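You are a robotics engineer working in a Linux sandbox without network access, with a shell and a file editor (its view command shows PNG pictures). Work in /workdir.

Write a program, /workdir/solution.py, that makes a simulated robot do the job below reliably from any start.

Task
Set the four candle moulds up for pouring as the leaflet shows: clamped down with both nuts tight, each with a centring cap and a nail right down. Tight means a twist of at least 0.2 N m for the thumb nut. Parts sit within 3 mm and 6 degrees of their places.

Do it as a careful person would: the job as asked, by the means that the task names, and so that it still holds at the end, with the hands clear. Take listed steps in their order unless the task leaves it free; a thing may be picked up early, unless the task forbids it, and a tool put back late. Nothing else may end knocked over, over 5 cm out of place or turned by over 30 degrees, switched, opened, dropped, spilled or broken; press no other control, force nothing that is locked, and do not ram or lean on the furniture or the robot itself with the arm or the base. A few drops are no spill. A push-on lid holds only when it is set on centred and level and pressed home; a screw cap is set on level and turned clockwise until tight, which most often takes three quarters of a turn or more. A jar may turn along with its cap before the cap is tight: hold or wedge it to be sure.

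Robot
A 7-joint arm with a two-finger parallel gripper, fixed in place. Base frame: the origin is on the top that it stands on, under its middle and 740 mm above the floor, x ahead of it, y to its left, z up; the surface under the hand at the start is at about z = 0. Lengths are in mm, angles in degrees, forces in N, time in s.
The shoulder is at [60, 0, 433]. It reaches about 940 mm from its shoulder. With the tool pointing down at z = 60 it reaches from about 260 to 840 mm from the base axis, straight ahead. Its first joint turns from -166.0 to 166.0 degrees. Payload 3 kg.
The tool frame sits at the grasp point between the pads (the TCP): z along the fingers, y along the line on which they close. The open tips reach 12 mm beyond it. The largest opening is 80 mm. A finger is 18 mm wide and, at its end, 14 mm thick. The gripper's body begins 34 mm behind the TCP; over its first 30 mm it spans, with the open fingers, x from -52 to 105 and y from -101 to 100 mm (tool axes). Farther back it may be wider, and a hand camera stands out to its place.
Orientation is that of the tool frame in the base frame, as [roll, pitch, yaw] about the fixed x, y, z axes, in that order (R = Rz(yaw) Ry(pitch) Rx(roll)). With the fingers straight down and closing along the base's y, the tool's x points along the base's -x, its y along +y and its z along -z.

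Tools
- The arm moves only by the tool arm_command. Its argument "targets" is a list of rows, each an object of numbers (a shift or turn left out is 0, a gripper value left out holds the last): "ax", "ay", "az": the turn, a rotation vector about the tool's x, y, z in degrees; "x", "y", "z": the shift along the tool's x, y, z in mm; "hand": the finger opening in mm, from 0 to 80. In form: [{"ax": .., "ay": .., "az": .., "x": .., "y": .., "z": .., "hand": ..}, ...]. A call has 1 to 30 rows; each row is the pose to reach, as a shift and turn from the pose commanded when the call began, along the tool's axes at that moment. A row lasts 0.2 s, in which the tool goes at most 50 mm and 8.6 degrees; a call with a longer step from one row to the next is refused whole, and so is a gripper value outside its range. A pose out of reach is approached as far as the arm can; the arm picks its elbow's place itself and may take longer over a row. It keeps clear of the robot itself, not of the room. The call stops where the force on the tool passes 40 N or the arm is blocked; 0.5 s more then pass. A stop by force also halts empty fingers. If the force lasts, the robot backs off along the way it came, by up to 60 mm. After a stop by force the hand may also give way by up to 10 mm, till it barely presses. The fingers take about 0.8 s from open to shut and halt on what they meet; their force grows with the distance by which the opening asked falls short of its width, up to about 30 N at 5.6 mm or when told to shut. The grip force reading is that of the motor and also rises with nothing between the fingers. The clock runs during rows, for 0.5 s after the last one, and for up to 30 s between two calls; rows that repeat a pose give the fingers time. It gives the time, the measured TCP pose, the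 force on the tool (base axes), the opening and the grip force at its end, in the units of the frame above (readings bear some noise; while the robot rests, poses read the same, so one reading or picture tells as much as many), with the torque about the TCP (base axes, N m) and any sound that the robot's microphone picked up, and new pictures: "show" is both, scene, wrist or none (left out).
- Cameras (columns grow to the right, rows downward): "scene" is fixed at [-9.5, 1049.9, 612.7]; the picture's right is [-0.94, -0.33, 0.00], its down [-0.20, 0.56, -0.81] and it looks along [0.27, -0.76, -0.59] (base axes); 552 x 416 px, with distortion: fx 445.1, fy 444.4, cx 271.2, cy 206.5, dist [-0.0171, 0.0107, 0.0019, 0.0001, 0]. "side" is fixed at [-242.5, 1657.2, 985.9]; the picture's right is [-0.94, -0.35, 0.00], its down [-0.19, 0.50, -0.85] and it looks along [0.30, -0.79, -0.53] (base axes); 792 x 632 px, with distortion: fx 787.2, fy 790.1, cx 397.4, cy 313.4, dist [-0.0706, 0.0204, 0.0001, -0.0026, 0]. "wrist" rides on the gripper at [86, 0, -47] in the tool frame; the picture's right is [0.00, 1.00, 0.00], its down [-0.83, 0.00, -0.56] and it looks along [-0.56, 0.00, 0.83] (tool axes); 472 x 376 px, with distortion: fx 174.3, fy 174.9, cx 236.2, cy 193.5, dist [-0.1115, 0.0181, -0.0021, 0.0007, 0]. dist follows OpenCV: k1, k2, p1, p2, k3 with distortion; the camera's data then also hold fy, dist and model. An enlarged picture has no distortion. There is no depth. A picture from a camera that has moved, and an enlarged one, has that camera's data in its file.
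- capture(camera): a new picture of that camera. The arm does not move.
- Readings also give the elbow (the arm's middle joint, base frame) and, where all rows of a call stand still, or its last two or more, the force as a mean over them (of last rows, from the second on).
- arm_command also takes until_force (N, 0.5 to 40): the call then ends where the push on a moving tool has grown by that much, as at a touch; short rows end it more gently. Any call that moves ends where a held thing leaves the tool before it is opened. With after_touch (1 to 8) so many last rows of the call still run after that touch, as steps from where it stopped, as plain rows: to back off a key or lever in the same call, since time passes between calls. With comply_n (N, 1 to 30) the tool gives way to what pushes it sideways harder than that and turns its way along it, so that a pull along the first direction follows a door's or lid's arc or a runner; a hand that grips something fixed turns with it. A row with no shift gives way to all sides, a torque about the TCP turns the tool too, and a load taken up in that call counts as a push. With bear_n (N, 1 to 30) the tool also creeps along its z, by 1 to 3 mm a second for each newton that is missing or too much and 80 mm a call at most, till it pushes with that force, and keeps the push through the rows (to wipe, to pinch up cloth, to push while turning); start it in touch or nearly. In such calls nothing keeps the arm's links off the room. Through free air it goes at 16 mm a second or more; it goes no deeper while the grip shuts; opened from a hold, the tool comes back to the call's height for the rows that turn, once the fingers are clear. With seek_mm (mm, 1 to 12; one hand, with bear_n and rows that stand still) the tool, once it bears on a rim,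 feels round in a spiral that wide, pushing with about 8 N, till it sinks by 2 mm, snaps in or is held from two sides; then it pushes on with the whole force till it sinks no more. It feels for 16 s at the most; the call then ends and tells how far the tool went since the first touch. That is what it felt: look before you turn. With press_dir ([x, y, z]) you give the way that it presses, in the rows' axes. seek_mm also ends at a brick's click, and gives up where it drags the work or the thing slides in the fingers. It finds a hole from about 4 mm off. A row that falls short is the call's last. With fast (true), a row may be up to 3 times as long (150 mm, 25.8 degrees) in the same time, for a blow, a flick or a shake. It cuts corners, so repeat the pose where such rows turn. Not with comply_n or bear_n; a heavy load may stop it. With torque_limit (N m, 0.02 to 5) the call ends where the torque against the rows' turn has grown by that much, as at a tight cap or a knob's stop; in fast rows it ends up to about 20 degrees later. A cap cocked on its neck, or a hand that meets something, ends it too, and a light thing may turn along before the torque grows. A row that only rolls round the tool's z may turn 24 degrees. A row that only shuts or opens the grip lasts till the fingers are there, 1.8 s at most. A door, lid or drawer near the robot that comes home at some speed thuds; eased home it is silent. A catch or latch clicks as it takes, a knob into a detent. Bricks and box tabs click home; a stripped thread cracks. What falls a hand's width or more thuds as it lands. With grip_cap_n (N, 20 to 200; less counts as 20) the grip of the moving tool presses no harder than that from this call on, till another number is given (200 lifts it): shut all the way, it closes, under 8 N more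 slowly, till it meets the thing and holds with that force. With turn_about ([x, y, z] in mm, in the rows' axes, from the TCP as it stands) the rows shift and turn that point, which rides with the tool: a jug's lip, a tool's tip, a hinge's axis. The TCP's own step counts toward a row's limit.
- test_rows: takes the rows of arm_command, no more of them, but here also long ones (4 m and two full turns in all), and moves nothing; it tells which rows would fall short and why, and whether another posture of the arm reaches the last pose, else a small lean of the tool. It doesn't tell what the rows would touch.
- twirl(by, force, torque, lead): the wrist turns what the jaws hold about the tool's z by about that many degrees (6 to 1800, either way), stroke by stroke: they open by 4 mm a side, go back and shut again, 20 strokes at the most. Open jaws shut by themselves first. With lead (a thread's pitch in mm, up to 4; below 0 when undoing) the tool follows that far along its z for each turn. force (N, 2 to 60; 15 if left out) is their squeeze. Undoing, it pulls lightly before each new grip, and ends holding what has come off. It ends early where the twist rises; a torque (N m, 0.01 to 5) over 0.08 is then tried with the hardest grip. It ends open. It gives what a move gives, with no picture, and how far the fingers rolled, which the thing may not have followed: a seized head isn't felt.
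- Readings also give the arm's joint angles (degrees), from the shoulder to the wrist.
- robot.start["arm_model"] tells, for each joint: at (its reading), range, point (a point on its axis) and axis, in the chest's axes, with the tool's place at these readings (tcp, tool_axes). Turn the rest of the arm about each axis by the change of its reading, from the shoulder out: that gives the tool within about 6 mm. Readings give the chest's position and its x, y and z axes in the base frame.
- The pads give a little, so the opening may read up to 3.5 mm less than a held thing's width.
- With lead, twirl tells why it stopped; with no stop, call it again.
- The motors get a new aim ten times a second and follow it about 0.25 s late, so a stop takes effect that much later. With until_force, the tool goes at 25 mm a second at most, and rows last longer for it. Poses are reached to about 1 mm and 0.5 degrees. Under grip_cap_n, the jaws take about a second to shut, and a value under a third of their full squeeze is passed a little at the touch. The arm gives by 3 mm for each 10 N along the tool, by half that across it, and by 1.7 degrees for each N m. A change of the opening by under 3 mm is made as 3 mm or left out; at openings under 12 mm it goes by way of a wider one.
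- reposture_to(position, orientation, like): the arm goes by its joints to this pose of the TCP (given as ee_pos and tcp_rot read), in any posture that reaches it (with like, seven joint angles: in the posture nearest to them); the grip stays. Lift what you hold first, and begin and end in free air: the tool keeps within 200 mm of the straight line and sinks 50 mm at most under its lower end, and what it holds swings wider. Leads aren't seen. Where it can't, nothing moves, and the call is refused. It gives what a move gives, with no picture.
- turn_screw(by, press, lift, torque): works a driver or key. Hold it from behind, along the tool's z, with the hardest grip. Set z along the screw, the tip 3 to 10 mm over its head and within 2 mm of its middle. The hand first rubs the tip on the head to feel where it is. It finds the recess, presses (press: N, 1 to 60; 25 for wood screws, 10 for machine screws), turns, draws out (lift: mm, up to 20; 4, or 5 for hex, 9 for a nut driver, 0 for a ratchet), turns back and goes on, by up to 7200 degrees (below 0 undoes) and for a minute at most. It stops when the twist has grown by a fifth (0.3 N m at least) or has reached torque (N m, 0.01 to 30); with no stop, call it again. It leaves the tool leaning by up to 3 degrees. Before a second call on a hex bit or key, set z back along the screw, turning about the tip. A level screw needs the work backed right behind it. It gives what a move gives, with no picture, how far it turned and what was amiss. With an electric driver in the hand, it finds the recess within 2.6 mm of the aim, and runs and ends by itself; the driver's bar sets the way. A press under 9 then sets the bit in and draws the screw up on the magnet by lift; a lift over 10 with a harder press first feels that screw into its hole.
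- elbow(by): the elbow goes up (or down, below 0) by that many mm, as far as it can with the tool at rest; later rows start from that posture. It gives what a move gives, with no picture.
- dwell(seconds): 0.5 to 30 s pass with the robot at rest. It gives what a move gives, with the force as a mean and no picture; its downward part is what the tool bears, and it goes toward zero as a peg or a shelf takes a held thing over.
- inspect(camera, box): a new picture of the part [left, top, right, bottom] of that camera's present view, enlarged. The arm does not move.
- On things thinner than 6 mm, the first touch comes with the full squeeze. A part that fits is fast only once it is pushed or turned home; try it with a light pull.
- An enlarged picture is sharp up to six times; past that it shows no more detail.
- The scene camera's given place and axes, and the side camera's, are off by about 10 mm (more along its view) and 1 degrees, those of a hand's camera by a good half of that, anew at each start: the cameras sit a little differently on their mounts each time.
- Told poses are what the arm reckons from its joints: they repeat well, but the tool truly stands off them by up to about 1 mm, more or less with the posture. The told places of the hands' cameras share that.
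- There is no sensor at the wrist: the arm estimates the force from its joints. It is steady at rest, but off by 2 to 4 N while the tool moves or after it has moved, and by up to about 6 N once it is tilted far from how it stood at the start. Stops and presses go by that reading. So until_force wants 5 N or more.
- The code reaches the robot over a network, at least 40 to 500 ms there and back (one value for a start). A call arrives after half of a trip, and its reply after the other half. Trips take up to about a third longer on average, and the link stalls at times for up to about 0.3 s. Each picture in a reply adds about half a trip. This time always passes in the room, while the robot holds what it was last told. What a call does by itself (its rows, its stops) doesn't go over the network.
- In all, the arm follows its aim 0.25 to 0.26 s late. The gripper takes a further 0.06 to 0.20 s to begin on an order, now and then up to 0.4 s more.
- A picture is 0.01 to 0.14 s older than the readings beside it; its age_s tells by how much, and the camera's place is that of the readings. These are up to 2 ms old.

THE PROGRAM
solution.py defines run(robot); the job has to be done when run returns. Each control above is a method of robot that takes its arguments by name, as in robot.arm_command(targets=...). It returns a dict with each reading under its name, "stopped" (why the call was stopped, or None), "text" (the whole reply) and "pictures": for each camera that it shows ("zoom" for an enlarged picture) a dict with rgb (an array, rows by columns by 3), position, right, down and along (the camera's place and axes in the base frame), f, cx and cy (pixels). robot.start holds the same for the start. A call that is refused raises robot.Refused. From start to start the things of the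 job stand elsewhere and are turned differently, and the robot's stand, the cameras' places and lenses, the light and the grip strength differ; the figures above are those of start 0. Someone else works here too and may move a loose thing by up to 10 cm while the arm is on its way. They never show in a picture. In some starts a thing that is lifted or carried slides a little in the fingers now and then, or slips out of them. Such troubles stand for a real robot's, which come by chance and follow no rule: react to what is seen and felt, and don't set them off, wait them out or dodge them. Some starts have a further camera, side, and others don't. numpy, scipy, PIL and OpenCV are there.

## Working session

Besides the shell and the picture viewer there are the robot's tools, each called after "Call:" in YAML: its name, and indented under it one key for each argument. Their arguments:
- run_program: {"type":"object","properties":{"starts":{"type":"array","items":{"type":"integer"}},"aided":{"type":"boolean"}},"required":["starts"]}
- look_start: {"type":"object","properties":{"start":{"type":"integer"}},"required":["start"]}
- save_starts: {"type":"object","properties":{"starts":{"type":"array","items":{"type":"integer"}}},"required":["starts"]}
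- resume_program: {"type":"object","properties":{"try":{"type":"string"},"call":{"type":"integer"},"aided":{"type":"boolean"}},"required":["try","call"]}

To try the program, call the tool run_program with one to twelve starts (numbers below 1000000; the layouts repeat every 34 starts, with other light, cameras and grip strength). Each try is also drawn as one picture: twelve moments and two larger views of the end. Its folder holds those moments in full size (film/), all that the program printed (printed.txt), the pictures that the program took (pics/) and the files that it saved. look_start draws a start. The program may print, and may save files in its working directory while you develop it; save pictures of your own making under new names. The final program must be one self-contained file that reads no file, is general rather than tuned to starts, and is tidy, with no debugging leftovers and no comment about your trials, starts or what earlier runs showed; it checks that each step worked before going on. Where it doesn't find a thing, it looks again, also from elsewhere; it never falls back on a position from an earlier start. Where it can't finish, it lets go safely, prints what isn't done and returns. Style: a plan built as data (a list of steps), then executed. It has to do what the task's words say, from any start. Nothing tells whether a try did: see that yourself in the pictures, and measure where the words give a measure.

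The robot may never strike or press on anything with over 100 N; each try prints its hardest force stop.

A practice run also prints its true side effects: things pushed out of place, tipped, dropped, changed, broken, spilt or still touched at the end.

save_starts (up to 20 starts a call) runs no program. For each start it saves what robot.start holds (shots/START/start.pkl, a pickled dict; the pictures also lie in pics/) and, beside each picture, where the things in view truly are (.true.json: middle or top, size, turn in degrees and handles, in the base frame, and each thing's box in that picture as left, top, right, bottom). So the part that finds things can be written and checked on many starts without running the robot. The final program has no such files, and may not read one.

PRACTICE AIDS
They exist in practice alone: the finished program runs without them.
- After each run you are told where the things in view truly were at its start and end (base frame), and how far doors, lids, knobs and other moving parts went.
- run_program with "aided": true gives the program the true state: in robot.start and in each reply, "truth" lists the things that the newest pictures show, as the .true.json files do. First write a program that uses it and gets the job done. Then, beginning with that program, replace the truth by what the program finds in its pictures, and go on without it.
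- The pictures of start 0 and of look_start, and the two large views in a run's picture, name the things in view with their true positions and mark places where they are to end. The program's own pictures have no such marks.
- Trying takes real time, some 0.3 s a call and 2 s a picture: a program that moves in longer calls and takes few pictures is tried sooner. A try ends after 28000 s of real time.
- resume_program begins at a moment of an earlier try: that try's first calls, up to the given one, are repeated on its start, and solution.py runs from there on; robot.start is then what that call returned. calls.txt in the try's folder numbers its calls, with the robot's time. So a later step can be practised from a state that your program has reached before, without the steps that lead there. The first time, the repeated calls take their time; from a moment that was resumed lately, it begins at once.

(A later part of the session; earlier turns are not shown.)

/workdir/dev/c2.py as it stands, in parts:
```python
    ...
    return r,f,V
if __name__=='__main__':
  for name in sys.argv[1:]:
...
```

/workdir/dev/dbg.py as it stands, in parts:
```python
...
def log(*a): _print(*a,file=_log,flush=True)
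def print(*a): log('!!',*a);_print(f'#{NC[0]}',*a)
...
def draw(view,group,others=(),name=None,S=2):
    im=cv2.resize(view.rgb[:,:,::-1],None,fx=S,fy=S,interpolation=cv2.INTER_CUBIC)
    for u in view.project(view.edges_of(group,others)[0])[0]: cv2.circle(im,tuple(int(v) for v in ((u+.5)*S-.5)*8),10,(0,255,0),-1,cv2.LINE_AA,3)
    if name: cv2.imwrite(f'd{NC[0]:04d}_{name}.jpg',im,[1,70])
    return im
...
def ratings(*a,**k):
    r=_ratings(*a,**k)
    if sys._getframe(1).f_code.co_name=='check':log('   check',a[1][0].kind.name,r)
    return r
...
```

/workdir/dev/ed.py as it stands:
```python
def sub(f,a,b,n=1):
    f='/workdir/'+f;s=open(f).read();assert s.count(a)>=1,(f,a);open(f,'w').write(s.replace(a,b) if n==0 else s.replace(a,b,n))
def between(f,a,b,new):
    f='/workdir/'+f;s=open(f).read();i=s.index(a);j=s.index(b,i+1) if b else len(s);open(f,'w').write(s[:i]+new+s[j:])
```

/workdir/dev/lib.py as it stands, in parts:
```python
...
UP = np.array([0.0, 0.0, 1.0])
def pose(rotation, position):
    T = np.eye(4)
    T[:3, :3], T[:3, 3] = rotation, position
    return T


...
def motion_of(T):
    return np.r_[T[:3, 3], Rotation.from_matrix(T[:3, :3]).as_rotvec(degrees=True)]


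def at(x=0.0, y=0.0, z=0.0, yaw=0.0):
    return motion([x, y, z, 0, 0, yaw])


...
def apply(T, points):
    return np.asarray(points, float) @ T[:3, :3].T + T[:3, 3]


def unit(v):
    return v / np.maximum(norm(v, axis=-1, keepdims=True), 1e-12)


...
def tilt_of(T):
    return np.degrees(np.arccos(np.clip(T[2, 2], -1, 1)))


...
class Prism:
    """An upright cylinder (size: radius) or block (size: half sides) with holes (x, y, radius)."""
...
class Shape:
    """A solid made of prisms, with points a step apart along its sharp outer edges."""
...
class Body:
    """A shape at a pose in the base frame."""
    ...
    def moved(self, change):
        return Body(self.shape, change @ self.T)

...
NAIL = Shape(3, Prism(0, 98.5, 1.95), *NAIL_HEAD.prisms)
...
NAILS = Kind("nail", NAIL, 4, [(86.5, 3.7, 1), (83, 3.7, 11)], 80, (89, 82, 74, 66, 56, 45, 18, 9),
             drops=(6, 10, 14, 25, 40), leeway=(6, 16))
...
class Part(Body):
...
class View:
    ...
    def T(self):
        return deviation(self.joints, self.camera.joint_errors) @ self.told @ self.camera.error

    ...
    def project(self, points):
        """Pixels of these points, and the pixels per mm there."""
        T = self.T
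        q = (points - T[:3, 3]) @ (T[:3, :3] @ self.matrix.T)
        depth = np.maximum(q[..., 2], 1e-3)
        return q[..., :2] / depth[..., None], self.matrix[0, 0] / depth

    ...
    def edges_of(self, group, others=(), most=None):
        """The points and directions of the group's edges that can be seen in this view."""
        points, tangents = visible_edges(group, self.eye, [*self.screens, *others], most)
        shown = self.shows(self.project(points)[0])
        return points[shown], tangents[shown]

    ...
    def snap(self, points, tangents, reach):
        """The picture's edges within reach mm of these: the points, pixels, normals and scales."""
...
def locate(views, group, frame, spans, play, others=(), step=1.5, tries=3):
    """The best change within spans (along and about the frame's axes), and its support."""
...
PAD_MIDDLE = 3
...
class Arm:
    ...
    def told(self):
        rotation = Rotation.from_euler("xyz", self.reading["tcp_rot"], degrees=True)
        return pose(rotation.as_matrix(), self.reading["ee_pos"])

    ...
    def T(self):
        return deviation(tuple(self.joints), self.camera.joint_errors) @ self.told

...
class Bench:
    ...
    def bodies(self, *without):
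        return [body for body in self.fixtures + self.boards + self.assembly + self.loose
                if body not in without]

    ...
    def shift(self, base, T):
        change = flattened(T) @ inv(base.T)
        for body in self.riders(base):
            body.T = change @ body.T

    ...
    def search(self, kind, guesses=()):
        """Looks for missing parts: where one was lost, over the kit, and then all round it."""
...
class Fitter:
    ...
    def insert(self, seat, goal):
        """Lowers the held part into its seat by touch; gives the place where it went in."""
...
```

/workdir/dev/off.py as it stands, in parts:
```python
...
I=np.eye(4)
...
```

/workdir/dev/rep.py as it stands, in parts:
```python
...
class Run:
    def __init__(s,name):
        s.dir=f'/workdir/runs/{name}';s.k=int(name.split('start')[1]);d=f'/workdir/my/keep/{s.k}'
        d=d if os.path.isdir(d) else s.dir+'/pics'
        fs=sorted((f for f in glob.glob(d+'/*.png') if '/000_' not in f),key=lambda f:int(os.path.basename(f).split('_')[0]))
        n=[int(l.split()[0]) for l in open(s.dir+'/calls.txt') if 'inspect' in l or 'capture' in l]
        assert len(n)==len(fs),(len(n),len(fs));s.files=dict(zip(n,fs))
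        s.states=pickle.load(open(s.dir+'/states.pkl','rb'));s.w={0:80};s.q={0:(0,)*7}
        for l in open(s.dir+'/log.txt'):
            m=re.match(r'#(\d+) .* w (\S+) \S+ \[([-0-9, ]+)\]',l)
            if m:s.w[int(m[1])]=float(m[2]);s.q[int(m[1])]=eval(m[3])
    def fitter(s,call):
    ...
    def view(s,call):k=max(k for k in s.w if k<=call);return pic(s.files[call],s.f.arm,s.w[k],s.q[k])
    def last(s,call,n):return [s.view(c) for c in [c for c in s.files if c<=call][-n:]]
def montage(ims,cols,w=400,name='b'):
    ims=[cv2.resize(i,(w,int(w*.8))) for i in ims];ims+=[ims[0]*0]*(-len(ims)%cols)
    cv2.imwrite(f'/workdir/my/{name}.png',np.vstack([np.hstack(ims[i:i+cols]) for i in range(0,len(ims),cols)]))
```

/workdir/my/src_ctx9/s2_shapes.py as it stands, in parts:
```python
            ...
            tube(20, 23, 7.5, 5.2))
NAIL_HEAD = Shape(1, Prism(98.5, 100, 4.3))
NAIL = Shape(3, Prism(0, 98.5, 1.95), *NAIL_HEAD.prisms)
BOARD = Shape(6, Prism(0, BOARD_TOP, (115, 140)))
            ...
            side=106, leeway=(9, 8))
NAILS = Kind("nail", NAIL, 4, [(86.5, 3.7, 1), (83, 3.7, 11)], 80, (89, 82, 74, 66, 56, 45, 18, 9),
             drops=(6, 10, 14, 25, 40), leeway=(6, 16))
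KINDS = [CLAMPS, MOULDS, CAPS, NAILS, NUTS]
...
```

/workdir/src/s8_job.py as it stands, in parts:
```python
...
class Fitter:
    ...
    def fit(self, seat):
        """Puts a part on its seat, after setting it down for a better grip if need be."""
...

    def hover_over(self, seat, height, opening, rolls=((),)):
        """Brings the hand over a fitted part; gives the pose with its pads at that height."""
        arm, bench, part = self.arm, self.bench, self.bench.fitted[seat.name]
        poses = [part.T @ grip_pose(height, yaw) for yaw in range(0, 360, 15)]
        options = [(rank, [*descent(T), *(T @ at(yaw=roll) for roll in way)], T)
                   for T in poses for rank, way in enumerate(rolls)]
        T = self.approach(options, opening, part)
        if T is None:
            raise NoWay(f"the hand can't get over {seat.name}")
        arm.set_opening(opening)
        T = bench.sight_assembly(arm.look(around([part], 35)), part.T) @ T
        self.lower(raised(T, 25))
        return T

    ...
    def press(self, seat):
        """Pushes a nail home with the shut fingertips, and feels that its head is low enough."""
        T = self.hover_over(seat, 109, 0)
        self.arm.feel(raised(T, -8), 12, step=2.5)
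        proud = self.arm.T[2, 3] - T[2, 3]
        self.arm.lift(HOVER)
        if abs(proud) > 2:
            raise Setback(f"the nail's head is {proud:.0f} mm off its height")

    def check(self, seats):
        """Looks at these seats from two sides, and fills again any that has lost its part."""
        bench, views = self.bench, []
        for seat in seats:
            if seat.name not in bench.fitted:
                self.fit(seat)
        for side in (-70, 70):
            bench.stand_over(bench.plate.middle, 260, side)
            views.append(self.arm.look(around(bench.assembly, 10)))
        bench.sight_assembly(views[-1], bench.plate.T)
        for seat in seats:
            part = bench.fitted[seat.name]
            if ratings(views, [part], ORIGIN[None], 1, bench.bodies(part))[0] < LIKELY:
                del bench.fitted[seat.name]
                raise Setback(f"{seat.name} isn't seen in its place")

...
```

```bash
cd /workdir && cat > dev/c4.py <<'E'
import re,glob,sys,numpy as np,collections
np.set_printoptions(precision=2,suppress=True,linewidth=200)
S=collections.defaultdict(list)
for d in sorted(sum((glob.glob(f'/workdir/runs/{b}_*') for b in sys.argv[1:]),[])):
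    row=[]
    for sec in open(d+'/log.txt').read().split('== fit ')[1:]:
        sec=sec.split('\n== ')[0];kind=sec.split()[0]
        V=lambda w:[np.array(x.split(),float) for x in re.findall(w+r' #\d+ [^\[]*\[([^\]]*)\]',sec)]
        L,A=V('sight_load'),V('sight_assembly');n=len(re.findall(r"'until_force': 7",sec));firm=len(re.findall(r"'until_force': 15",sec))
        row.append(f"{kind[:2]}{n}{'+'*min(firm,3)}{'!'*min(sec.count('!! '),3)}")
        if '!!' not in sec and len(L)>2 and sec.count('grasp ')==1:S[kind].append(np.r_[sum(L[:3])[[0,1,2,3,4]],A[1][2],n])
    print(d[-8:],' '.join(row))
for k,v in S.items():print(k,len(v),np.mean(v,0),np.std(v,0))
E
python3 dev/c4.py 023 024
```

```text
start113 mo1 mo1! mo1 mo2 cl1 nu1 nu1 ca1 ca1 ca1 ca1 na1 na1 na1 na1+
start114 mo1 mo4 mo1 mo1 cl1!! nu1 nu1 ca1 ca1 ca1+ ca1 na1+ na2+ na1 na1
start123 
_start47 mo1 mo5+++ mo1 mo1 cl1 nu1 nu1 ca1 ca1 ca1 ca1 na1 na1 na1+ na1+
_start49 mo1 mo1! mo1 mo1 cl1 nu1 nu1+ ca1+ ca1 ca1 ca1 na1 na1 na2 na1
_start63 mo1 mo1 mo1 mo1 cl1! nu1 nu1 ca1 ca1 ca1 ca1 na1 na1 na1 na1
start140 mo1 mo1 mo1 mo1 cl1 nu1 nu1+ ca1 ca1 ca1 ca1 na1 na1 na1 na1
start141 mo1 mo1 mo1 mo1 cl1+ nu1 nu1+++ ca1 ca1 ca1 ca1 na1 na1 na1 na1
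start143 mo1 mo1 mo1 mo1 cl1 nu1+ nu1 ca1 ca1 ca1 ca1 na1 na1 na1 na1+++
start144 mo1 mo6+++!! mo1 mo1++ cl1 nu1 nu1 ca1 ca1 ca1+ ca1 na1 na1 na1 na1
start145 mo4+++ mo5+ mo1 mo1 cl1 nu1 nu1!! ca1 ca1 ca1 ca1 na1 na1 na1 na1
start146 mo1 mo1 mo2+ mo1 cl1 nu1 nu1 ca1+ ca1 ca1 ca1 na1 na1+ na1 na1+
start150 mo1 mo1! mo1 mo4+++ cl1+ nu1 nu1 ca1 ca1 ca1 ca1 na1 na1 na1 na1
start152 
start154 mo1 mo1 mo2 mo1 cl1 nu1 nu1 ca1 ca1 ca1 ca1 na1 na1+++ na1 na1
start155 mo1++ mo1+ mo1 mo1++ cl1 nu1 nu1 ca1 ca1 ca1 ca1 na1 na1+ na1 na1+
start156 mo1 mo1 mo2 mo1 cl1 nu1 nu11! ca1 ca1+! ca1 ca1!!! na1 na1 na1 na1
start157 mo1 mo1 mo1 mo1 cl1 nu1 nu1 ca2 ca1 ca1 ca1+! na1 na1 na1 na3+++
mould 60 [ 0.2  -0.02 -0.46 -0.07 -0.    0.09  1.35] [0.41 0.19 0.68 0.23 0.17 0.35 0.96]
clamp 14 [ 0.07 -0.01  0.01  0.04  0.03 -0.02  1.  ] [0.28 0.18 0.39 0.1  0.15 0.26 0.  ]
nut 30 [ 0.    0.01 -0.17 -0.16  0.14 -0.28  1.  ] [0.65 0.22 1.05 0.65 0.69 0.35 0.  ]
cap 61 [-0.05 -0.02 -0.4  -0.01  0.03 -0.33  1.02] [0.42 0.23 0.91 0.18 0.43 0.48 0.13]
nail 64 [ 2.97  0.02 -1.64 -0.04 -0.3  -0.22  1.06] [1.41 0.2  0.98 0.2  0.77 0.38 0.3 ]
```

```bash
cd /workdir && sec(){ awk "/== fit $2 /{p=1;print;next} /^== /{p=0} p" runs/$1/log.txt | grep -v repos | sed -E "s/'until_force': /uf/; s/arm_c //; s/'to': //; s/ t [0-9.]+ / /; s/ \[[-0-9]+, [-0-9]+, [-0-9]+, [-0-9]+, [-0-9]+, [-0-9]+, [-0-9]+\] / /; s/, /,/g; s/  +/ /g; s/stopped in row/r/" | cut -c1-${3:-130}; }; declare -f sec > dev/sec.sh; sec 024_start145 "mould 1" ; sec 024_start150 "mould 4" | grep -v "sight_ass"
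```

```text
== fit mould 1 #41 ['297132','136884'] cpu 173
 grasp squar mould [415. 33. 45.] tilt 0 24 10s ('lean 24',[1.1,0.6,44.7,-180.0,-25.0,-150.0],51.5,0.0,'4.2')
#43 {[0,0,0,0,0,0,64]} [415.4,33.3,143.1] F [1.2,-1.3,0.7] w 64.0 0.0 
 sight #44 0.77 [-0.4 0.4 -0.8 0.1 -0.4 0. ] [414.4 33.4 10. 0.2 -0.4 -4.1]
#45 {uf9,[-37,0,80,0,0,0]} [415.8,33.6,54.8] F [1.8,-4.2,1.5] w 64.0 0.0 
#46 {[0,0,0,0,0,0,0]} [415.9,33.6,54.9] F [2.1,-4.2,1.6] w 51.8 26.0 
#47 {[49,0,-108,0,0,0]} [415.4,33.7,172.7] F [0.6,-3.2,-1.7] w 51.8 25.9 
 sight_load #48 0.80 [ 0. 0.2 -1.3 -0. 0.6 -0. ] [414.1 33.4 126.7 0.1 0.1 -4.1]
 sight_load #50 0.83 [ 0.2 -0.1 -0.6 -0.1 -0.2 0. ] [222.8 172.9 127.6 0. -0.3 15.3]
 sight_assembly #50 0.86 n199 [ 0.2 -0.3 -0.3 0. 0. 0.1] [259.6 209.6 -0.3 0. 0. 90.2]
#51 {uf9,[-37,0,81,0,0,0]} [223.0,173.1,85.3] F [1.6,-2.7,3.0] w 51.8 26.1 
 sight_load #52 0.83 [-0.3 -0.4 0.5 -0. 0.1 0. ] [222.5 172.1 39.3 -0. -0.3 15.2]
 sight_assembly #52 0.76 n151 [-0.2 0.1 0.4 0. 0. -0.2] [259.6 209.6 0.4 0. 0. 89.9]
#53 {uf9,[-6,1,12,0,0,0]} [223.1,174.1,71.9] F [0.7,-0.7,1.4] w 51.8 25.8 
#54 {uf7,[-8,0,17,0,0,0]} [223.6,173.8,64.1] F [-0.6,-2.9,1.4] w 51.8 26.3 r 6: touch 
#55 {uf15,[-4,0,10,0,0,0]} [223.2,173.4,63.7] F [-0.6,-3.0,-0.4] w 51.8 25.7 r 4: touch 
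#56 {uf15,[-5,0,9,0,0,0]} [223.0,173.2,63.2] F [-2.0,-3.2,1.0] w 51.8 25.4 r 4: touch 
#57 {uf15,[-5,0,9,0,0,0]} [222.9,173.2,63.1] F [-1.0,-2.5,-0.4] w 51.8 25.9 r 3: touch 
#58 {[9,0,-20,0,0,0]} [224.0,174.2,86.1] F [1.1,-1.7,-0.3] w 51.8 26.6 
 sight_load #59 0.84 [-0.2 0.3 -0.3 0.1 -1.4 0. ] [223.7 174. 39.8 0.8 -1.3 14.9]
 sight_assembly #59 0.77 n167 [-0.2 0.4 0.3 0. 0. -0.1] [259.4 209.8 0.3 0. 0. 89.8]
#60 {uf9,[-6,0,11,0,1,0]} [224.4,175.1,72.9] F [-0.7,-2.7,0.2] w 51.8 25.9 
#61 {uf7,[-8,0,17,0,0,0]} [224.0,174.8,67.1] F [-0.5,-3.2,0.2] w 51.8 25.8 r 6: touch 
#62 {[8,0,-17,0,0,0]} [223.6,174.5,85.9] F [-0.7,-1.5,1.4] w 51.8 25.8 
 sight_load #63 0.87 [ 0.5 0. 0.4 0. -0.2 -0. ] [222.8 173.9 40. 0.2 -0.1 14.8]
 sight_assembly #63 0.76 n146 [ 0.2 -0.3 0.4 0. 0. 0.3] [259.5 209.7 0.4 0. 0. 90.1]
#64 {uf9,[-5,-1,12,0,0,0]} [224.2,173.6,72.8] F [-0.2,-2.4,2.8] w 51.8 26.2 
#65 {uf7,[-8,0,17,0,0,0]} [224.1,173.7,66.6] F [0.6,-2.4,4.7] w 51.8 25.4 r 6: touch 
#66 {[8,0,-17,0,0,0]} [224.1,173.6,85.4] F [-1.7,-0.5,-2.0] w 51.8 25.7 
 sight_load #67 0.84 [ 0. 0. -0.5 -0. -0.1 0. ] [223.3 173. 39. 0.2 -0.1 14.9]
 sight_assembly #67 0.73 n147 [ 0. 0.1 -0. 0. 0. -0.1] [259.5 209.8 -0. 0. 0. 89.9]
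#68 {uf9,[-5,1,12,0,0,0]} [223.1,173.4,72.6] F [-0.5,-2.0,1.6] w 51.8 26.2 
#69 {uf7,[-8,0,17,0,0,0]} [222.8,173.6,63.6] F [-0.1,-0.9,-0.5] w 51.8 26.0 r 7: touch 
#70 {uf15,[-4,0,9,0,0,0]} [222.9,173.3,55.8] F [0.9,-1.9,1.5] w 51.8 25.9 r 6: touch 
#71 {[0,0,0,0,0,0,62]} [222.9,173.3,55.7] F [1.1,-2.1,1.6] w 61.8 0.2 
#72 {[20,0,-40,0,0,0]} [222.5,172.9,100.3] F [0.5,-2.5,-1.1] w 61.8 0.1 
 let_go #73 0.77 [-0.9 -0.5 -0.1 0.1 0.1 0. ] [221.6 172.4 9.9 0.1 0.1 14.9]
== fit mould 4 #125 ['308728','219656'] cpu 255
 grasp squar mould [ 82. -264. 43.] tilt 0 24 10s ('lean 14',[0.0,-0.8,67.4,180.0,-15.0,90.0],44.5,0.0,'2.0')
#126 {[5,0,-18,0,0,0]} [304.8,-163.2,142.2] F [1.1,0.6,0.1] w 54.5 0.0 
#128 {[0,0,0,0,0,0,58]} [81.9,-264.6,142.1] F [3.4,2.9,-0.8] w 57.4 0.1 
 sight #129 0.85 [ 0.1 -0.2 -0.4 -0.1 0.1 0. ] [ 82. -264.1 9. -0.1 -0. -0. ]
#130 {uf9,[-17,0,63,0,0,0]} [82.0,-264.8,76.4] F [1.6,1.4,1.4] w 57.4 0.1 
#131 {[0,0,0,0,0,0,0]} [81.9,-264.7,76.4] F [1.4,1.5,1.5] w 44.6 21.5 
#132 {[31,0,-115,0,0,0]} [81.1,-264.3,195.9] F [-0.2,1.9,-2.0] w 44.6 21.5 
 sight_load #133 0.84 [ 0.3 0.4 -0.3 -0.2 -0. -0. ] [ 81.5 -263.9 128.2 -0. -0. 0. ]
 sight_load #135 0.74 [ 0. -0.3 0.1 -0.1 -0.1 -0. ] [ 294.5 -238. 128.1 0.1 -0.1 52.6]
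#136 {uf9,[-23,0,86,0,0,0]} [296.6,-237.8,106.3] F [0.4,-0.1,0.5] w 44.6 22.2 
 sight_load #137 0.77 [-0.3 0.2 -0.1 0.1 0. 0. ] [ 296.2 -236.8 38.6 0.1 -0.1 52.6]
#138 {uf9,[-4,0,12,0,0,0]} [296.6,-237.1,93.8] F [1.4,0.2,-0.3] w 44.6 22.1 
#139 {uf7,[-5,0,18,0,0,0]} [296.5,-237.2,85.4] F [1.8,0.6,1.9] w 44.6 22.0 r 7: touch 
#140 {uf15,[-3,0,10,0,0,0]} [296.3,-237.1,85.2] F [1.4,0.5,1.4] w 44.6 22.1 r 4: touch 
#141 {uf15,[-3,0,10,0,0,0]} [296.0,-236.9,85.0] F [1.5,0.6,1.1] w 44.6 21.6 r 4: touch 
#142 {uf15,[-3,0,10,0,0,0]} [296.1,-236.9,85.0] F [2.1,0.6,0.4] w 44.6 22.3 r 3: touch 
#143 {[6,0,-21,0,0,0]} [296.1,-236.9,106.9] F [1.6,0.6,-1.9] w 44.6 21.7 
 sight_load #144 0.80 [ 0.1 -0.1 -0.4 -0.2 -0.6 0. ] [ 296. -236.9 38.8 -0.5 0.2 52.7]
#145 {uf9,[-4,0,12,0,1,0]} [296.0,-237.8,93.3] F [2.2,0.1,-1.0] w 44.6 22.0 
#146 {uf7,[-5,0,18,0,0,0]} [296.5,-237.8,88.0] F [1.8,1.2,-0.4] w 44.6 22.2 r 5: touch 
#147 {[5,0,-18,0,0,0]} [296.7,-236.8,106.5] F [1.2,0.9,-3.6] w 44.6 21.9 
 sight_load #148 0.79 [ 0.2 -0.2 0.5 -0.1 0. 0. ] [ 296.3 -236.6 39. -0.1 0.1 52.7]
#149 {uf9,[-4,1,13,0,0,0]} [297.3,-236.7,93.5] F [2.0,-0.1,-2.0] w 44.6 21.8 
#150 {uf7,[-5,0,18,0,0,0]} [296.7,-236.4,87.9] F [1.9,1.3,-1.6] w 44.6 21.9 r 5: touch 
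#151 {[5,0,-18,0,0,0]} [296.6,-235.8,106.4] F [1.1,1.8,-2.8] w 44.6 22.0 
 sight_load #152 0.80 [ 0.2 0.1 0. 0. -0.1 -0. ] [ 296.5 -235.7 38.9 -0.2 0.1 52.7]
#153 {uf9,[-3,-1,13,0,0,0]} [295.6,-236.8,93.1] F [2.7,1.5,-0.6] w 44.6 22.1 
#154 {uf7,[-5,0,18,0,0,0]} [296.2,-237.0,77.2] F [1.3,1.1,1.6] w 44.6 22.2 r 10: touch 
#155 {[0,0,0,0,0,0,55]} [296.1,-237.0,77.1] F [1.6,0.9,0.2] w 54.5 0.0 
#156 {[12,0,-43,0,0,0]} [295.8,-236.8,121.9] F [1.6,1.6,-0.9] w 54.5 0.1 
 let_go #157 0.78 [-0.7 0. -0.3 0.1 -0.1 -0. ] [ 295.4 -236.3 9.7 -0. -0.1 52.7]
```

```bash
cd /workdir && cat > dev/c5.py <<'E'
from rep import *
def fromshow(v):return pose(Rotation.from_euler('xyz',v[3:],degrees=True).as_matrix(),v[:3])
def cases(name,kind='nail'):
    r=Run(name)
    for sec in open(r.dir+'/log.txt').read().split('== fit '+kind)[1:]:
        sec=sec.split('\n== ')[0]
        if '!!' in sec:continue
        c0=int(re.search(r'#(\d+)',sec)[1]);f=r.fitter(c0)
        g=np.array(eval(re.search(r"\('lean \d+', (\[[^\]]*\])",sec)[1]))
        yield r,f,inv(fromshow(g)),[int(x) for x in re.findall(r'sight_load #(\d+)',sec)][:3]
if __name__=='__main__':
    R={};ims=[]
    for name in sys.argv[1:]:
        for r,f,held,cs in cases(name):
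            for c in cs:
                v=r.view(c);T=v.told@inv(f.arm.mount);part=Part(NAILS,T@held)
                axis,closing=part.T[:3,2],T[:3,1];across=unit(np.cross(closing,axis))
                pads=pose(np.c_[across,np.cross(axis,across),axis],apply(T,PAD_MIDDLE*UP))
                ch,s=locate([v],[part],pads,[0,0,3,0,2,0],[.01,1,2,1,2,0],(),1.5);part.T=ch@part.T
                R.setdefault('fit',[]).append(motion_of(inv(pads)@ch@pads)[[2,4]])
                p,t=v.edges_of([part]);p,px,n,sc=v.snap(p,t,.4);q=apply(inv(part.T),p);out=unit(q*[1,1,0])@part.T[:3,:3].T
                d=((px-v.project(p)[0])*n).sum(1);k=((v.project(p+.01*out)[0]-v.project(p)[0])*n).sum(1)*100;ok=abs(k)>.8*sc
                for nm,m in(('head',q[:,2]>98),('shaft',(q[:,2]>1)&(q[:,2]<98)),('tip',q[:,2]<1)):
                    if (m&ok).any():R.setdefault(nm,[]).append(np.median((d/k)[m&ok]))
                if len(ims)<3:ims.append(draw(v,[part]))
    for k,v in R.items():print(k,np.mean(v,0),np.std(v,0))
    montage(ims,3,620)
E
cd dev; export OMP_NUM_THREADS=1 OPENBLAS_NUM_THREADS=1; python3 c5.py 024_start{154,140,141,144,145,146,150,155,156,157}
```

```text
Traceback (most recent call last):
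  File "/workdir/dev/c5.py", line 16, in <module>
    v=r.view(c);T=v.told@inv(f.arm.mount);part=Part(NAILS,T@held)
  File "/workdir/dev/rep.py", line 25, in view
    def view(s,call):k=max(k for k in s.w if k<=call);return pic(s.files[call],s.f.arm,s.w[k],s.q[k])
                                                                 ~~~~~~~^^^^^^
KeyError: 427
```

View /workdir/my/b.png

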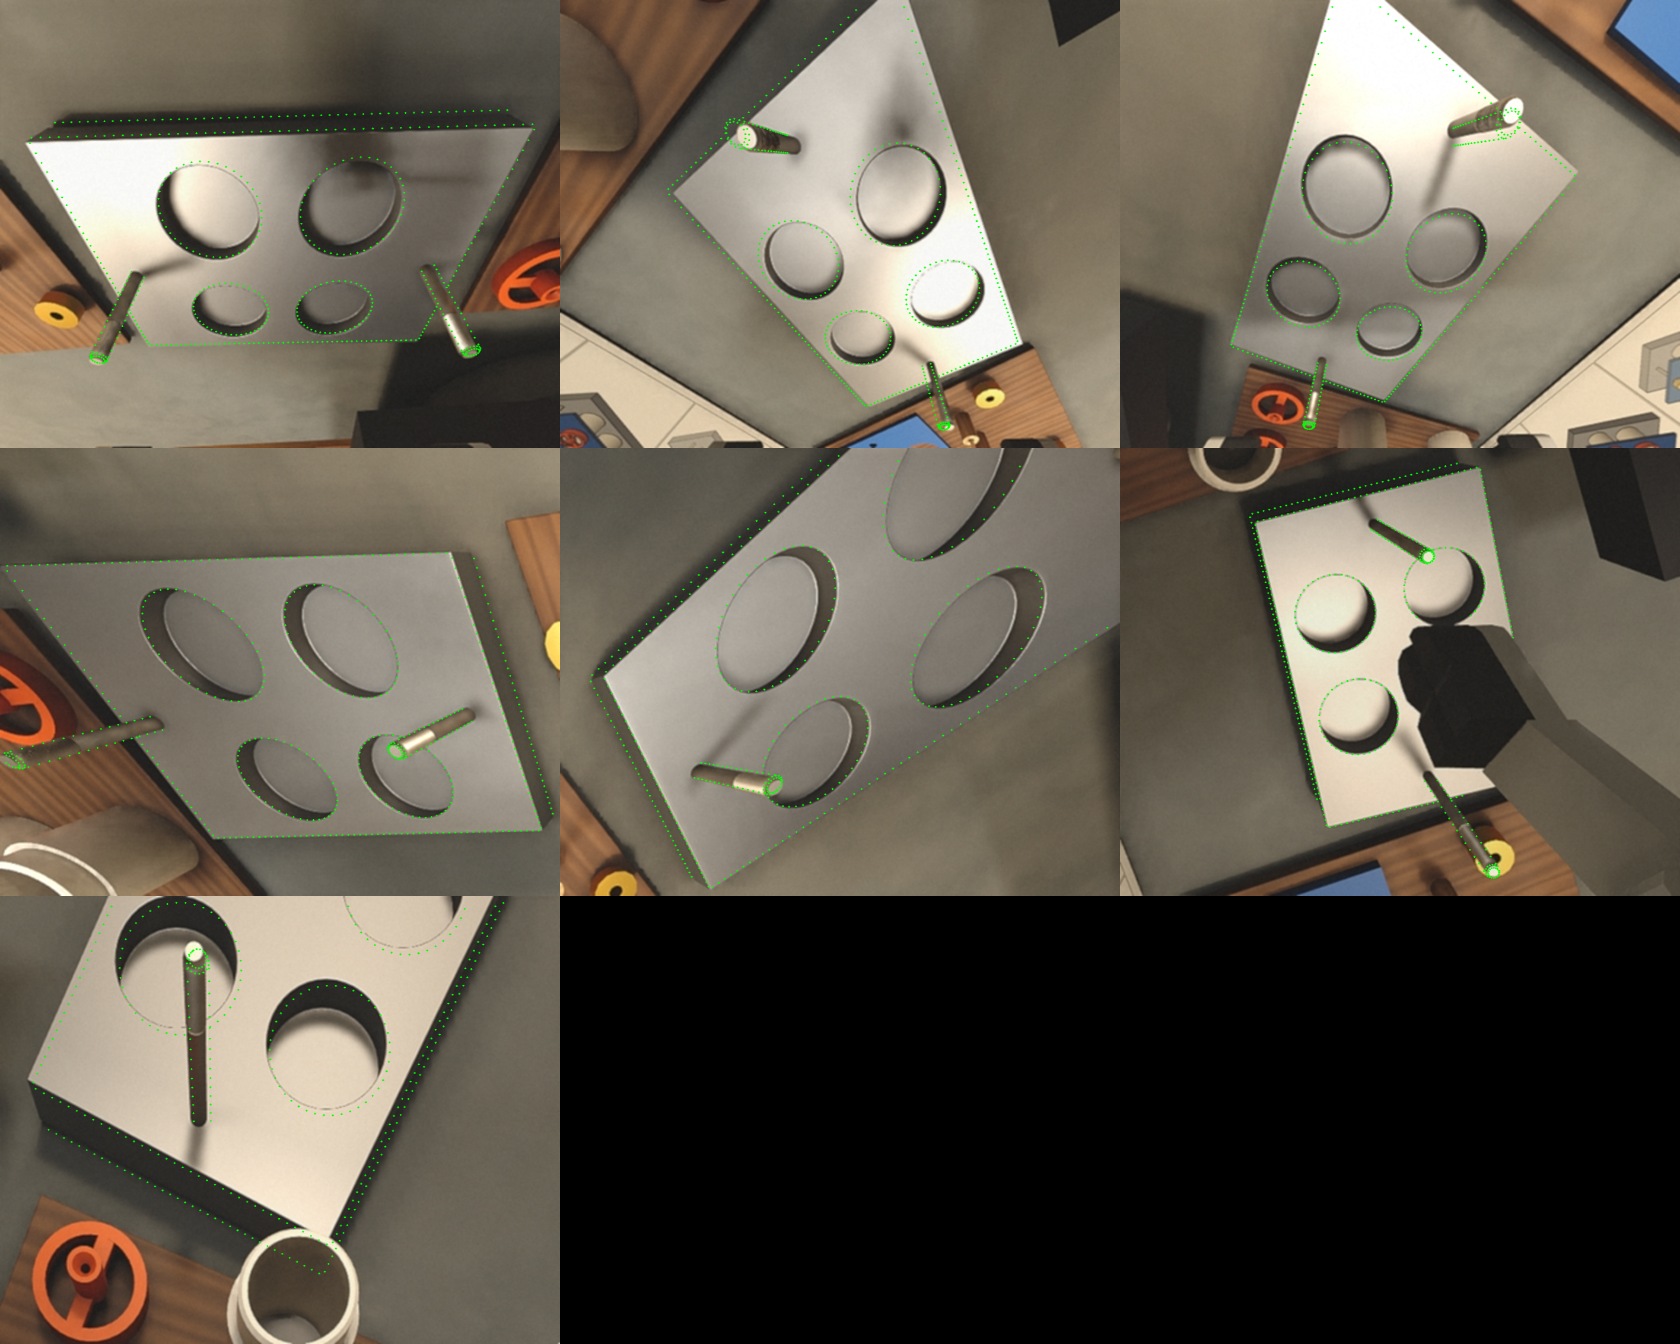

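```bash
cd /workdir && python3 - <<'E'
import sys;sys.path.insert(0,'/workdir/dev')
from ed import *
sub('dev/rep.py',"        assert len(n)==len(fs)","""        for k in re.findall(r'#(\\d+) REFUSED',open(s.dir+'/log.txt').read()):n=[x+(x>=int(k)) for x in n]
        assert len(n)==len(fs)""")
E
cd dev; export OMP_NUM_THREADS=1 OPENBLAS_NUM_THREADS=1; python3 c5.py 024_start{154,140,141,144,145,146,150,155,156,157}
```

```text
fit [ 0.29 -1.33] [0.79 0.63]
head -0.07268555189009601 0.0697583125531748
shaft -0.042073172937328235 0.05149625043973831
tip -0.09749082871892177 0.09845685346840344
```

View /workdir/my/b.png

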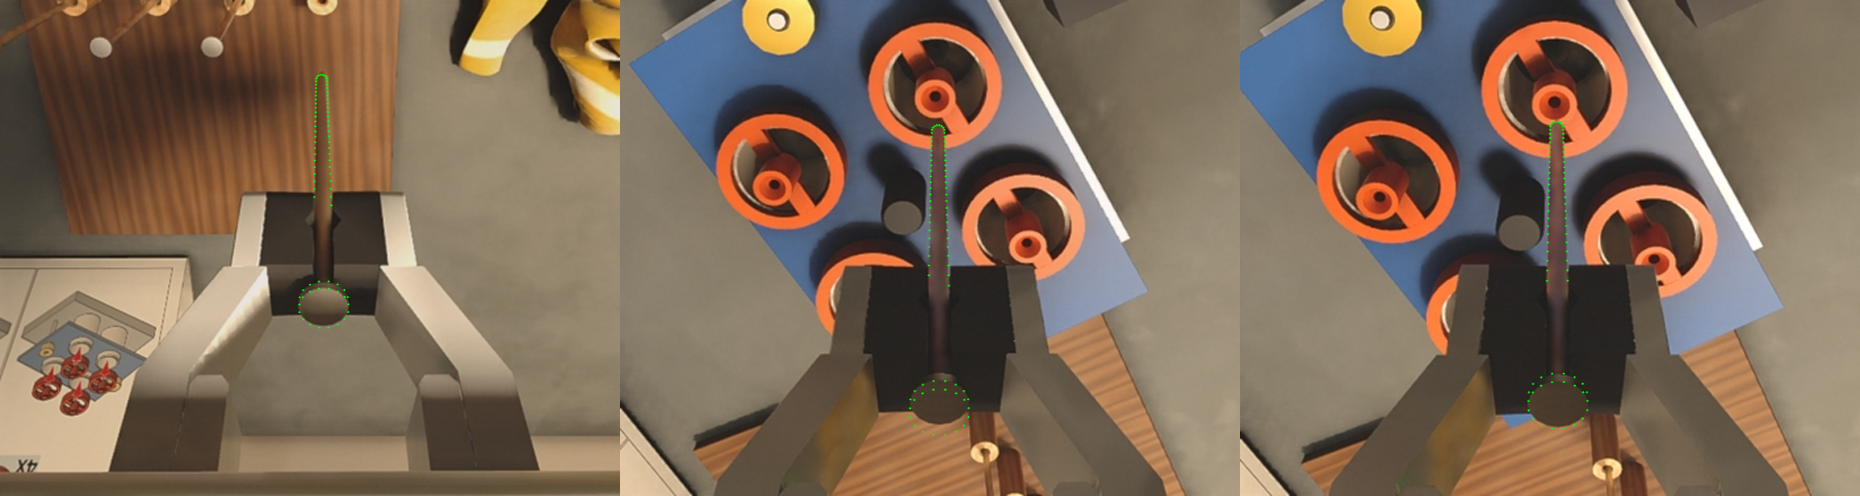

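```bash
cd /workdir && cat > dev/c6.py <<'E'
from c5 import *
H=lambda r:Prism(98.5,100,r)
SH={'old':NAIL,'t2':Shape(3,Prism(0,2,.9),Prism(2,98.5,1.9),H(4.25)),'t3':Shape(3,Prism(0,3,.5),Prism(3,98.5,1.9),H(4.25)),'t3b':Shape(3,Prism(3,98.5,1.9),H(4.25)),'t3c':Shape(3,Prism(3,98.5,1.9),H(4.1))}
R={}
for name in sys.argv[1:]:
    for r,f,held,cs in cases(name):
        V=[r.view(c) for c in cs]
        for sn,sh in SH.items():
            for px in (2,.3):
                h=held
                for v in V:
                    T=v.told@inv(f.arm.mount);part=Body(sh,T@h)
                    axis,closing=part.T[:3,2],T[:3,1];across=unit(np.cross(closing,axis))
                    pads=pose(np.c_[across,np.cross(axis,across),axis],apply(T,PAD_MIDDLE*UP))
                    ch,s=locate([v],[part],pads,[3*(px>1),0,3,0,2,0],[px,1,2,1,2,0],(),1.5);h=inv(T)@ch@part.T
                d=lambda p:(apply(inv(pads)@T@h,p)-apply(inv(pads)@T@held,p))
                R.setdefault((sn,px),[]).append([d((0,0,0))[0],d((0,0,86))[0],d((0,0,86))[2],s])
for k,v in R.items():print(k,np.mean(v,0),np.std(v,0),abs(np.array(v)).max(0))
E
cd dev; export OMP_NUM_THREADS=1 OPENBLAS_NUM_THREADS=1; python3 c6.py 024_start{154,140,141,144,145,146,150,155,156,157} 023_start{113,47,49,63}
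```

```text
('old', 2) [ 3.1   2.67 -1.42  0.75] [1.11 1.28 0.95 0.04] [6.26 5.65 3.45 0.82]
('old', 0.3) [2.25 0.27 0.1  0.73] [0.98 0.08 0.68 0.04] [6.13 0.55 2.86 0.8 ]
('t2', 2) [ 1.23  1.19 -0.6   0.73] [1.02 1.23 0.94 0.04] [3.37 3.63 2.96 0.81]
('t2', 0.3) [0.8  0.12 0.03 0.72] [0.96 0.09 0.67 0.04] [2.46 0.29 2.9  0.81]
('t3', 2) [ 0.6   0.84 -0.45  0.71] [0.99 1.05 0.93 0.04] [2.47 3.4  3.15 0.81]
('t3', 0.3) [0.37 0.08 0.02 0.71] [0.91 0.09 0.67 0.04] [1.96 0.3  2.93 0.81]
('t3b', 2) [ 0.72  0.91 -0.46  0.74] [1.09 1.09 0.93 0.04] [2.57 2.98 3.67 0.83]
('t3b', 0.3) [0.41 0.11 0.   0.73] [0.91 0.08 0.66 0.04] [2.01 0.3  2.93 0.83]
('t3c', 2) [ 0.34 -0.3   0.36  0.74] [1.07 1.17 1.04 0.04] [2.64 3.22 2.82 0.81]
('t3c', 0.3) [ 0.62 -0.09  0.19  0.73] [1.09 0.11 0.7  0.04] [5.38 0.55 2.82 0.83]
```

```bash
cd /workdir && cat > /tmp/e.py <<'E'
import sys;sys.path.insert(0,'/workdir/dev')
from ed import *
f='src/s2_shapes.py'
sub(f,'Prism(98.5, 100, 4.3)','Prism(98.5, 100, 4.2)')
sub(f,'Shape(3, Prism(0, 98.5, 1.95), ','Shape(3, Prism(0, 3, (0.2, 0.2)), Prism(3, 98.5, 1.9), ')
sub(f,'(83, 3.7, 11)], 80,','(83, 3.7, 11)], 78,')
sub(f,'leeway=(6, 16)','leeway=(4, 6)')
E
python3 /tmp/e.py; python3 dev/build.py dev/dbg.py; cat > dev/c7.py <<'E'
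from rep import *
ims=[]
for name in sys.argv[1:]:
    r=Run(name);c=max(r.files);f=r.fitter(c);b=f.bench;V=r.last(c,2)
    ch,s=locate(V[-1:],b.assembly,b.plate.T,[4,4,0,0,0,1],[2,2,1,0,0,.4],b.bodies(*b.assembly));b.shift(b.plate,ch@b.plate.T)
    N=[p for p in b.fitted.values() if p.kind is NAILS];out=[]
    wrong=np.array([at(9.5*np.cos(a),9.5*np.sin(a),z) for a in np.arange(8)*np.pi/4 for z in (0,10)])
    print(name,np.array([ratings(V,[p],I[None],1,b.bodies(p))[0] for p in N]),np.array([ratings(V,[p],wrong,1,b.bodies(p)).max() for p in N]),end=' LG ')
    for sec in open(r.dir+'/log.txt').read().split('== fit nail')[1:]:
        c=int(re.search(r'let_go #(\d+)',sec)[1]);f=r.fitter(c);b=f.bench;p=list(b.fitted.values())[-1]
        ch,s=locate([r.view(c)],[p],at(*p.middle),[3,3,6,0,0,0],[2,2,3,2,2,3],b.bodies(p));q=p.moved(ch)
        print('%.2f %.1f %.1f %.1f;'%(s,norm((q.middle-p.middle)[:2]),(q.middle-p.middle)[2],tilt_of(q.T)),end=' ')
    print()
E
cd dev; export OMP_NUM_THREADS=1 OPENBLAS_NUM_THREADS=1; python3 c7.py 024_start{154,140,141,143,144,145,146,150,155,156,157} 023_start{113,114,47,49,63}
```

```text
024_start154 [0.72 0.36 0.   0.19] [0.25 0.26 0.   0.28] LG 0.76 0.6 -1.1 0.4; 0.75 2.3 9.0 1.3; 0.81 0.6 -0.0 1.9; 0.80 0.5 -0.2 1.3; 
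024_start140 [0.66 0.55 0.55 0.6 ] [0.28 0.25 0.29 0.26] LG 0.76 0.6 -0.2 2.0; 0.78 3.4 1.4 0.3; 0.72 0.3 -1.4 1.4; 0.76 3.1 1.1 0.3; 
024_start141 [0.78 0.64 0.65 0.53] [0.32 0.22 0.33 0.33] LG 0.82 0.9 -1.4 1.6; 0.71 2.2 0.6 0.2; 0.82 2.4 0.4 0.8; 0.72 1.2 -0.6 1.1; 
024_start143 [0.7  0.73 0.53 0.56] [0.27 0.26 0.3  0.26] LG 0.81 1.1 1.3 1.3; 0.77 2.1 -0.0 0.8; 0.80 1.4 1.0 1.2; 0.80 0.3 -0.1 2.7; 
024_start144 [0.75 0.67 0.6  0.64] [0.27 0.34 0.32 0.38] LG 0.84 0.3 -0.0 1.3; 0.81 1.1 -0.4 1.0; 0.77 2.4 1.1 0.6; 0.83 2.2 0.7 0.7; 
024_start145 [0.52 0.5  0.62 0.57] [0.27 0.25 0.28 0.39] LG 0.75 1.5 0.9 1.2; 0.71 1.8 0.1 1.3; 0.74 1.8 -0.3 1.0; 0.79 1.9 -0.4 0.4; 
024_start146 [0.71 0.72 0.49 0.68] [0.31 0.3  0.28 0.33] LG 0.79 1.4 1.2 1.6; 0.82 1.1 0.0 0.9; 0.78 2.5 0.9 1.3; 0.83 1.4 0.4 0.8; 
024_start150 [0.67 0.66 0.73 0.65] [0.3  0.33 0.3  0.34] LG 0.82 1.0 0.5 1.2; 0.81 2.6 0.5 0.6; 0.80 3.1 0.6 0.9; 0.85 1.2 -0.0 0.7; 
024_start155 [0.47 0.71 0.57 0.62] [0.27 0.35 0.31 0.31] LG 0.77 0.6 0.7 1.7; 0.79 1.1 -0.3 0.7; 0.77 3.2 1.9 0.8; 0.78 2.5 0.4 0.6; 
024_start156 [0.44 0.77 0.65 0.53] [0.27 0.32 0.29 0.27] LG 0.79 2.5 1.6 0.9; 0.85 0.5 0.4 1.8; 0.74 0.4 0.4 1.5; 0.81 2.4 0.7 0.3; 
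024_start157 [0.61 0.65 0.65 0.66] [0.29 0.38 0.29 0.41] LG 0.78 1.1 0.2 0.8; 0.80 1.1 -1.7 0.9; 0.83 3.0 0.9 0.4; 0.82 1.2 -0.1 0.8; 
023_start113 [0.68 0.55 0.64 0.74] [0.32 0.29 0.3  0.36] LG 0.78 0.7 1.7 1.4; 0.83 0.5 -1.2 1.5; 0.83 1.3 0.6 1.2; 0.81 0.4 -0.9 2.0; 
023_start114 [0.41 0.75 0.69 0.68] [0.25 0.3  0.27 0.39] LG 0.76 3.4 0.7 0.7; 0.74 0.2 -1.3 1.7; 0.73 1.1 0.4 0.5; 0.77 0.3 -0.8 2.5; 
023_start47 [0.63 0.64 0.68 0.7 ] [0.28 0.29 0.29 0.32] LG 0.77 1.2 0.3 2.4; 0.81 1.4 -1.2 2.2; 0.79 1.5 0.7 1.4; 0.85 2.3 0.8 0.9; 
023_start49 [0.58 0.62 0.68 0.65] [0.3  0.27 0.35 0.41] LG 0.82 1.5 -0.3 1.0; 0.77 1.0 -0.8 1.1; 0.81 2.8 0.4 0.2; 0.84 2.4 0.6 0.5; 
023_start63 [0.68 0.61 0.66 0.59] [0.28 0.28 0.33 0.39] LG 0.78 2.6 1.1 0.5; 0.79 1.2 -0.2 1.2; 0.81 1.4 0.4 1.3; 0.84 0.9 -0.4 1.0; 
```

```bash
cd /workdir && cat > /tmp/e.py <<'E'
import sys;sys.path.insert(0,'/workdir/dev')
from ed import *
sub('src/s2_shapes.py','leeway=(4, 6)','leeway=(5, 6)')
f='src/s8_job.py'
sub(f,'''    def hover_over(''','''    def refit(self, seat):
        if seat.name not in self.bench.fitted:
            self.arm.clue = self.bench.plate.T @ seat.T
            self.fit(seat)

    def hover_over(''')
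sub(f,'''        T = self.hover_over(seat, 109, 0)
''','''        self.refit(seat)
        T = self.hover_over(seat, 109, 0)
''')
sub(f,'''        if abs(proud) > 2:
''','''        if abs(proud) > 2:
            del self.bench.fitted[seat.name]
''')
sub(f,'''            if seat.name not in bench.fitted:
                self.fit(seat)
''','''            self.refit(seat)
''')
E
python3 /tmp/e.py; python3 dev/build.py dev/dbg.py; . dev/sec.sh; sec 024_start156 "nut 2" 110 | grep -v "uf9\|^#[0-9]* {\[" | awk 'NR<16 || NR>44'; grep -h '!!' runs/024_start156/log.txt
```

```text
== fit nut 2 #161 ['300692','114448'] cpu 287
 grasp squar nut [424. 186. 13.] tilt 89 24 3s ('lean 34',[-3.5,0.0,14.2,-180.0,55.0,180.0],25,0.0,'5.7')
 sight #166 0.75 [ 0.1 0.7 0. 0. 0. -0. ] [429.6 180.8 12.9 0.5 89.9 134.4]
 sight_load #170 0.84 [ 0.3 -0.3 -0.3 -0.1 -0.3 -0. ] [428.7 180.8 141.2 -40.4 89.7 93.6]
 sight_load #173 0.52 [ 2.1 -0.1 1.7 -0.7 -4.5 -0. ] [450.6 54.3 181.3 -0.7 -4.6 140.4]
 sight_load #173 0.42 [ 14.9 -0.1 -28.5 0.2 -0.7 0. ] [441.2 61.9 151. 0.2 -0.8 140.4]
 sight_assembly #173 0.75 n422 [ 1.1 -0. -0.4 0. 0. 0.2] [394.8 -16.1 -0.4 0. 0. 50.5]
 sight_load #175 0.72 [-2.1 0.6 -1. 0.6 4.7 -0. ] [454.1 51.1 102.7 0.4 4.5 140.7]
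 sight_assembly #175 0.73 n112 [-0. 0.5 -0. 0. 0. -0.5] [394. -16.1 -0. 0. 0. 50.1]
 sight_load #177 0.73 [-0.3 0. -0.2 0.1 0.1 -0. ] [452.2 53.2 104.3 0. 0.1 139.9]
 sight_assembly #177 0.72 n76 [-3.7 -0.5 0. 0. 0. -0.1] [397.1 -17.9 0. 0. 0. 50. ]
#179 {uf7,[16,0,11,0,0,0]} [458.2,49.2,100.4] F [-0.5,4.3,3.3] w 24.6 28.0 r 6: touch 
 sight_load #181 0.80 [-0.3 -0.4 -0.4 0.1 -0.2 -0. ] [455.3 50.9 103.9 0.2 -0.1 139.9]
 sight_assembly #181 0.71 n76 [ 1.6 0.6 -0.3 0. 0. -0.4] [394.9 -16.9 -0.3 0. 0. 49.5]
#183 {uf7,[16,0,11,0,0,0]} [455.4,49.0,99.3] F [-2.7,5.7,2.3] w 24.6 28.2 r 6: touch 
 sight_assembly #226 0.80 n123 [-1.8 -0.3 0.1 0. 0. 0. ] [394. -14.6 0.1 0. 0. 51. ]
#228 {uf7,[16,0,11,0,0,0]} [448.6,57.8,89.8] F [-0.1,-1.5,-1.4] w 24.5 28.3 r 10: touch 
 let_go #231 0.84 [ 0.4 -0.5 0.2 0.1 -0.1 -0. ] [451.1 54.8 75.6 0.1 0. -54. ]
!! fit nut 2: the nut stopped 11 mm above its seat
!! tighten again: the nut is stuck
!! tighten again: the nut is stuck
!! fit cap 2: the hand met something on its way down
!! fit cap 4: the fingers didn't close on the cap
!! fit cap 4: the hand met something on its way down
!! fit cap 4: the fingers didn't close on the cap
!! fit cap 4: the fingers didn't close on the cap
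!! fit cap 4: the cap isn't where it was
!! fit cap 4: the fingers didn't close on the cap
!! fit cap 4: the cap has left the fingers
!! The moulds are ready for pouring.
```

```bash
cd /workdir && for r in runs/024_* runs/023_*; do echo -n "${r: -3} "; awk '/== press nail 1/,0' $r/log.txt | grep -E "'until_force': 12" | sed -E 's/.* t [0-9.]+ \[[^,]*,[^,]*, ([^]]*)\].*/\1/' | head -6 | tr '\n' ' '; echo -n " | "; grep -E "over_nut" $r/log.txt | sed -E 's/.*\] \[ *[-0-9.]+ +[-0-9.]+ +([-0-9.]+).*/\1/' | tr '\n' ' '; echo; done
```

```text
140 125.8 125.5 125.8 125.7  | 75.2 73. 70.4 68.3 75.3 72.9 70.5 68.3 68.3 67.7 68.2 68.1 68.4 68.3 67.4 68.5 67.8 67.4 67.7 67.6 67.4 68.6 67.8 68.5 
141 126.0 126.1 126.2 126.1  | 75.7 72.7 70.4 68.8 75.5 73.3 70.8 68.2 68.5 67.6 68.6 68.4 68. 67.6 67.8 68.4 68.2 67.5 67.6 67.7 68.2 68.2 68.8 
143 126.5 126.0 126.3 126.4  | 75.6 73. 70.6 68.9 75.4 72.6 69.9 68.8 69.3 68.1 67.6 68.7 68.4 67.9 67.9 67.9 68.7 68.5 67.5 67.8 67.6 68.4 68.6 68.2 
144 126.5 126.2 126.2 126.2  | 75. 73.6 70.7 68.8 76.2 73.4 70.9 68.7 68.5 68. 68.6 68.1 67.9 67.8 68.3 67.4 68.1 68.2 68. 67.8 68.2 68.6 
145 126.0 126.1 126.1 125.8  | 75.3 72.6 70.7 68.1 75. 72.3 70.4 68.2 68.2 67.7 68.3 67.6 67.8 67.7 67.7 67.6 67.6 67.3 67.8 67.9 68.1 67.8 67.9 
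146 126.5 126.5 126.5 126.5  | 75.3 72.9 70.9 68.8 75.2 73.7 70.4 69.4 68.3 68.4 68.2 68.6 68.4 68.1 68.1 67.9 68.4 68.5 68.1 68.2 67.7 68.6 68.5 68.7 
150 126.3 126.3 126.2 126.3  | 75.2 73.1 70.1 68.7 75.2 72.9 70.2 68.8 68.5 67.1 67.7 68.6 68. 67.5 67.6 67.8 68.2 67.7 67.9 67.5 67.4 68. 68.2 67.8 68. 
152  | 
154 126.3 139.0 138.8 117.9 118.8 118.7  | 75.7 73.5 71. 68.2 75.5 72.9 70.8 68.9 68.4 67.8 68.3 68.3 68.1 67.8 68. 68.3 68.2 67.9 68.3 68. 68.3 68.6 68.6 
155 126.3 126.2 126.5 126.5  | 75.6 73.7 70.7 68.6 75.3 73.3 70.8 68.7 69.1 67.6 68.3 68.8 68.2 68.5 68. 68. 68.2 68.5 68.3 68.3 68.2 68.4 68.4 68.4 
156 126.4 126.6 126.5 126.5  | 76.4 74. 71. 68.1 75.8 73.1 71.4 68.4 68.7 67.9 68.7 68.9 68.1 68.7 68.1 68.9 68.4 68.4 68.5 68.9 68.1 69.1 68.9 69.2 68.3 68.6 
157 126.3 126.1 126.1 125.9  | 75.1 73.1 70.7 68.4 75.3 73.3 70.2 68.9 68.5 68.1 68.9 67.9 67.5 67.6 68.1 67.7 67.6 67.3 68.2 68.1 67.7 67.9 
113 126.2 126.1 126.3 126.2  | 75.2 72.9 70.5 69. 75.7 73. 70.5 68.6 68.8 67.2 69. 68.2 67.5 67.5 68.1 67.8 
114 126.3 126.2 126.5 126.3  | 75.3 72.7 70.5 68.8 75.2 73. 70.4 68.7 68.6 67.3 68.7 67.9 67.3 67.6 67.9 68.4 
123  | 
t47 126.6 126.4 126.6 126.4  | 75.6 73.4 71. 68.9 75.9 72.9 70.9 68.5 68.6 68.1 68.6 68.5 68. 67.8 68.9 68.8 
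t49 126.4 126.1 126.2 126.1  | 75.3 72.7 70.1 68.6 75.4 72.8 70.7 68.4 68.4 67.6 69.4 68.2 68.3 67.1 67.8 67.9 67.9 
t63 126.2 126.0 126.1 126.2  | 74.9 73. 70.4 69.1 75.1 72.4 70.8 68.1 68. 67.4 68.8 68. 67.6 67.8 68. 68.1 
```

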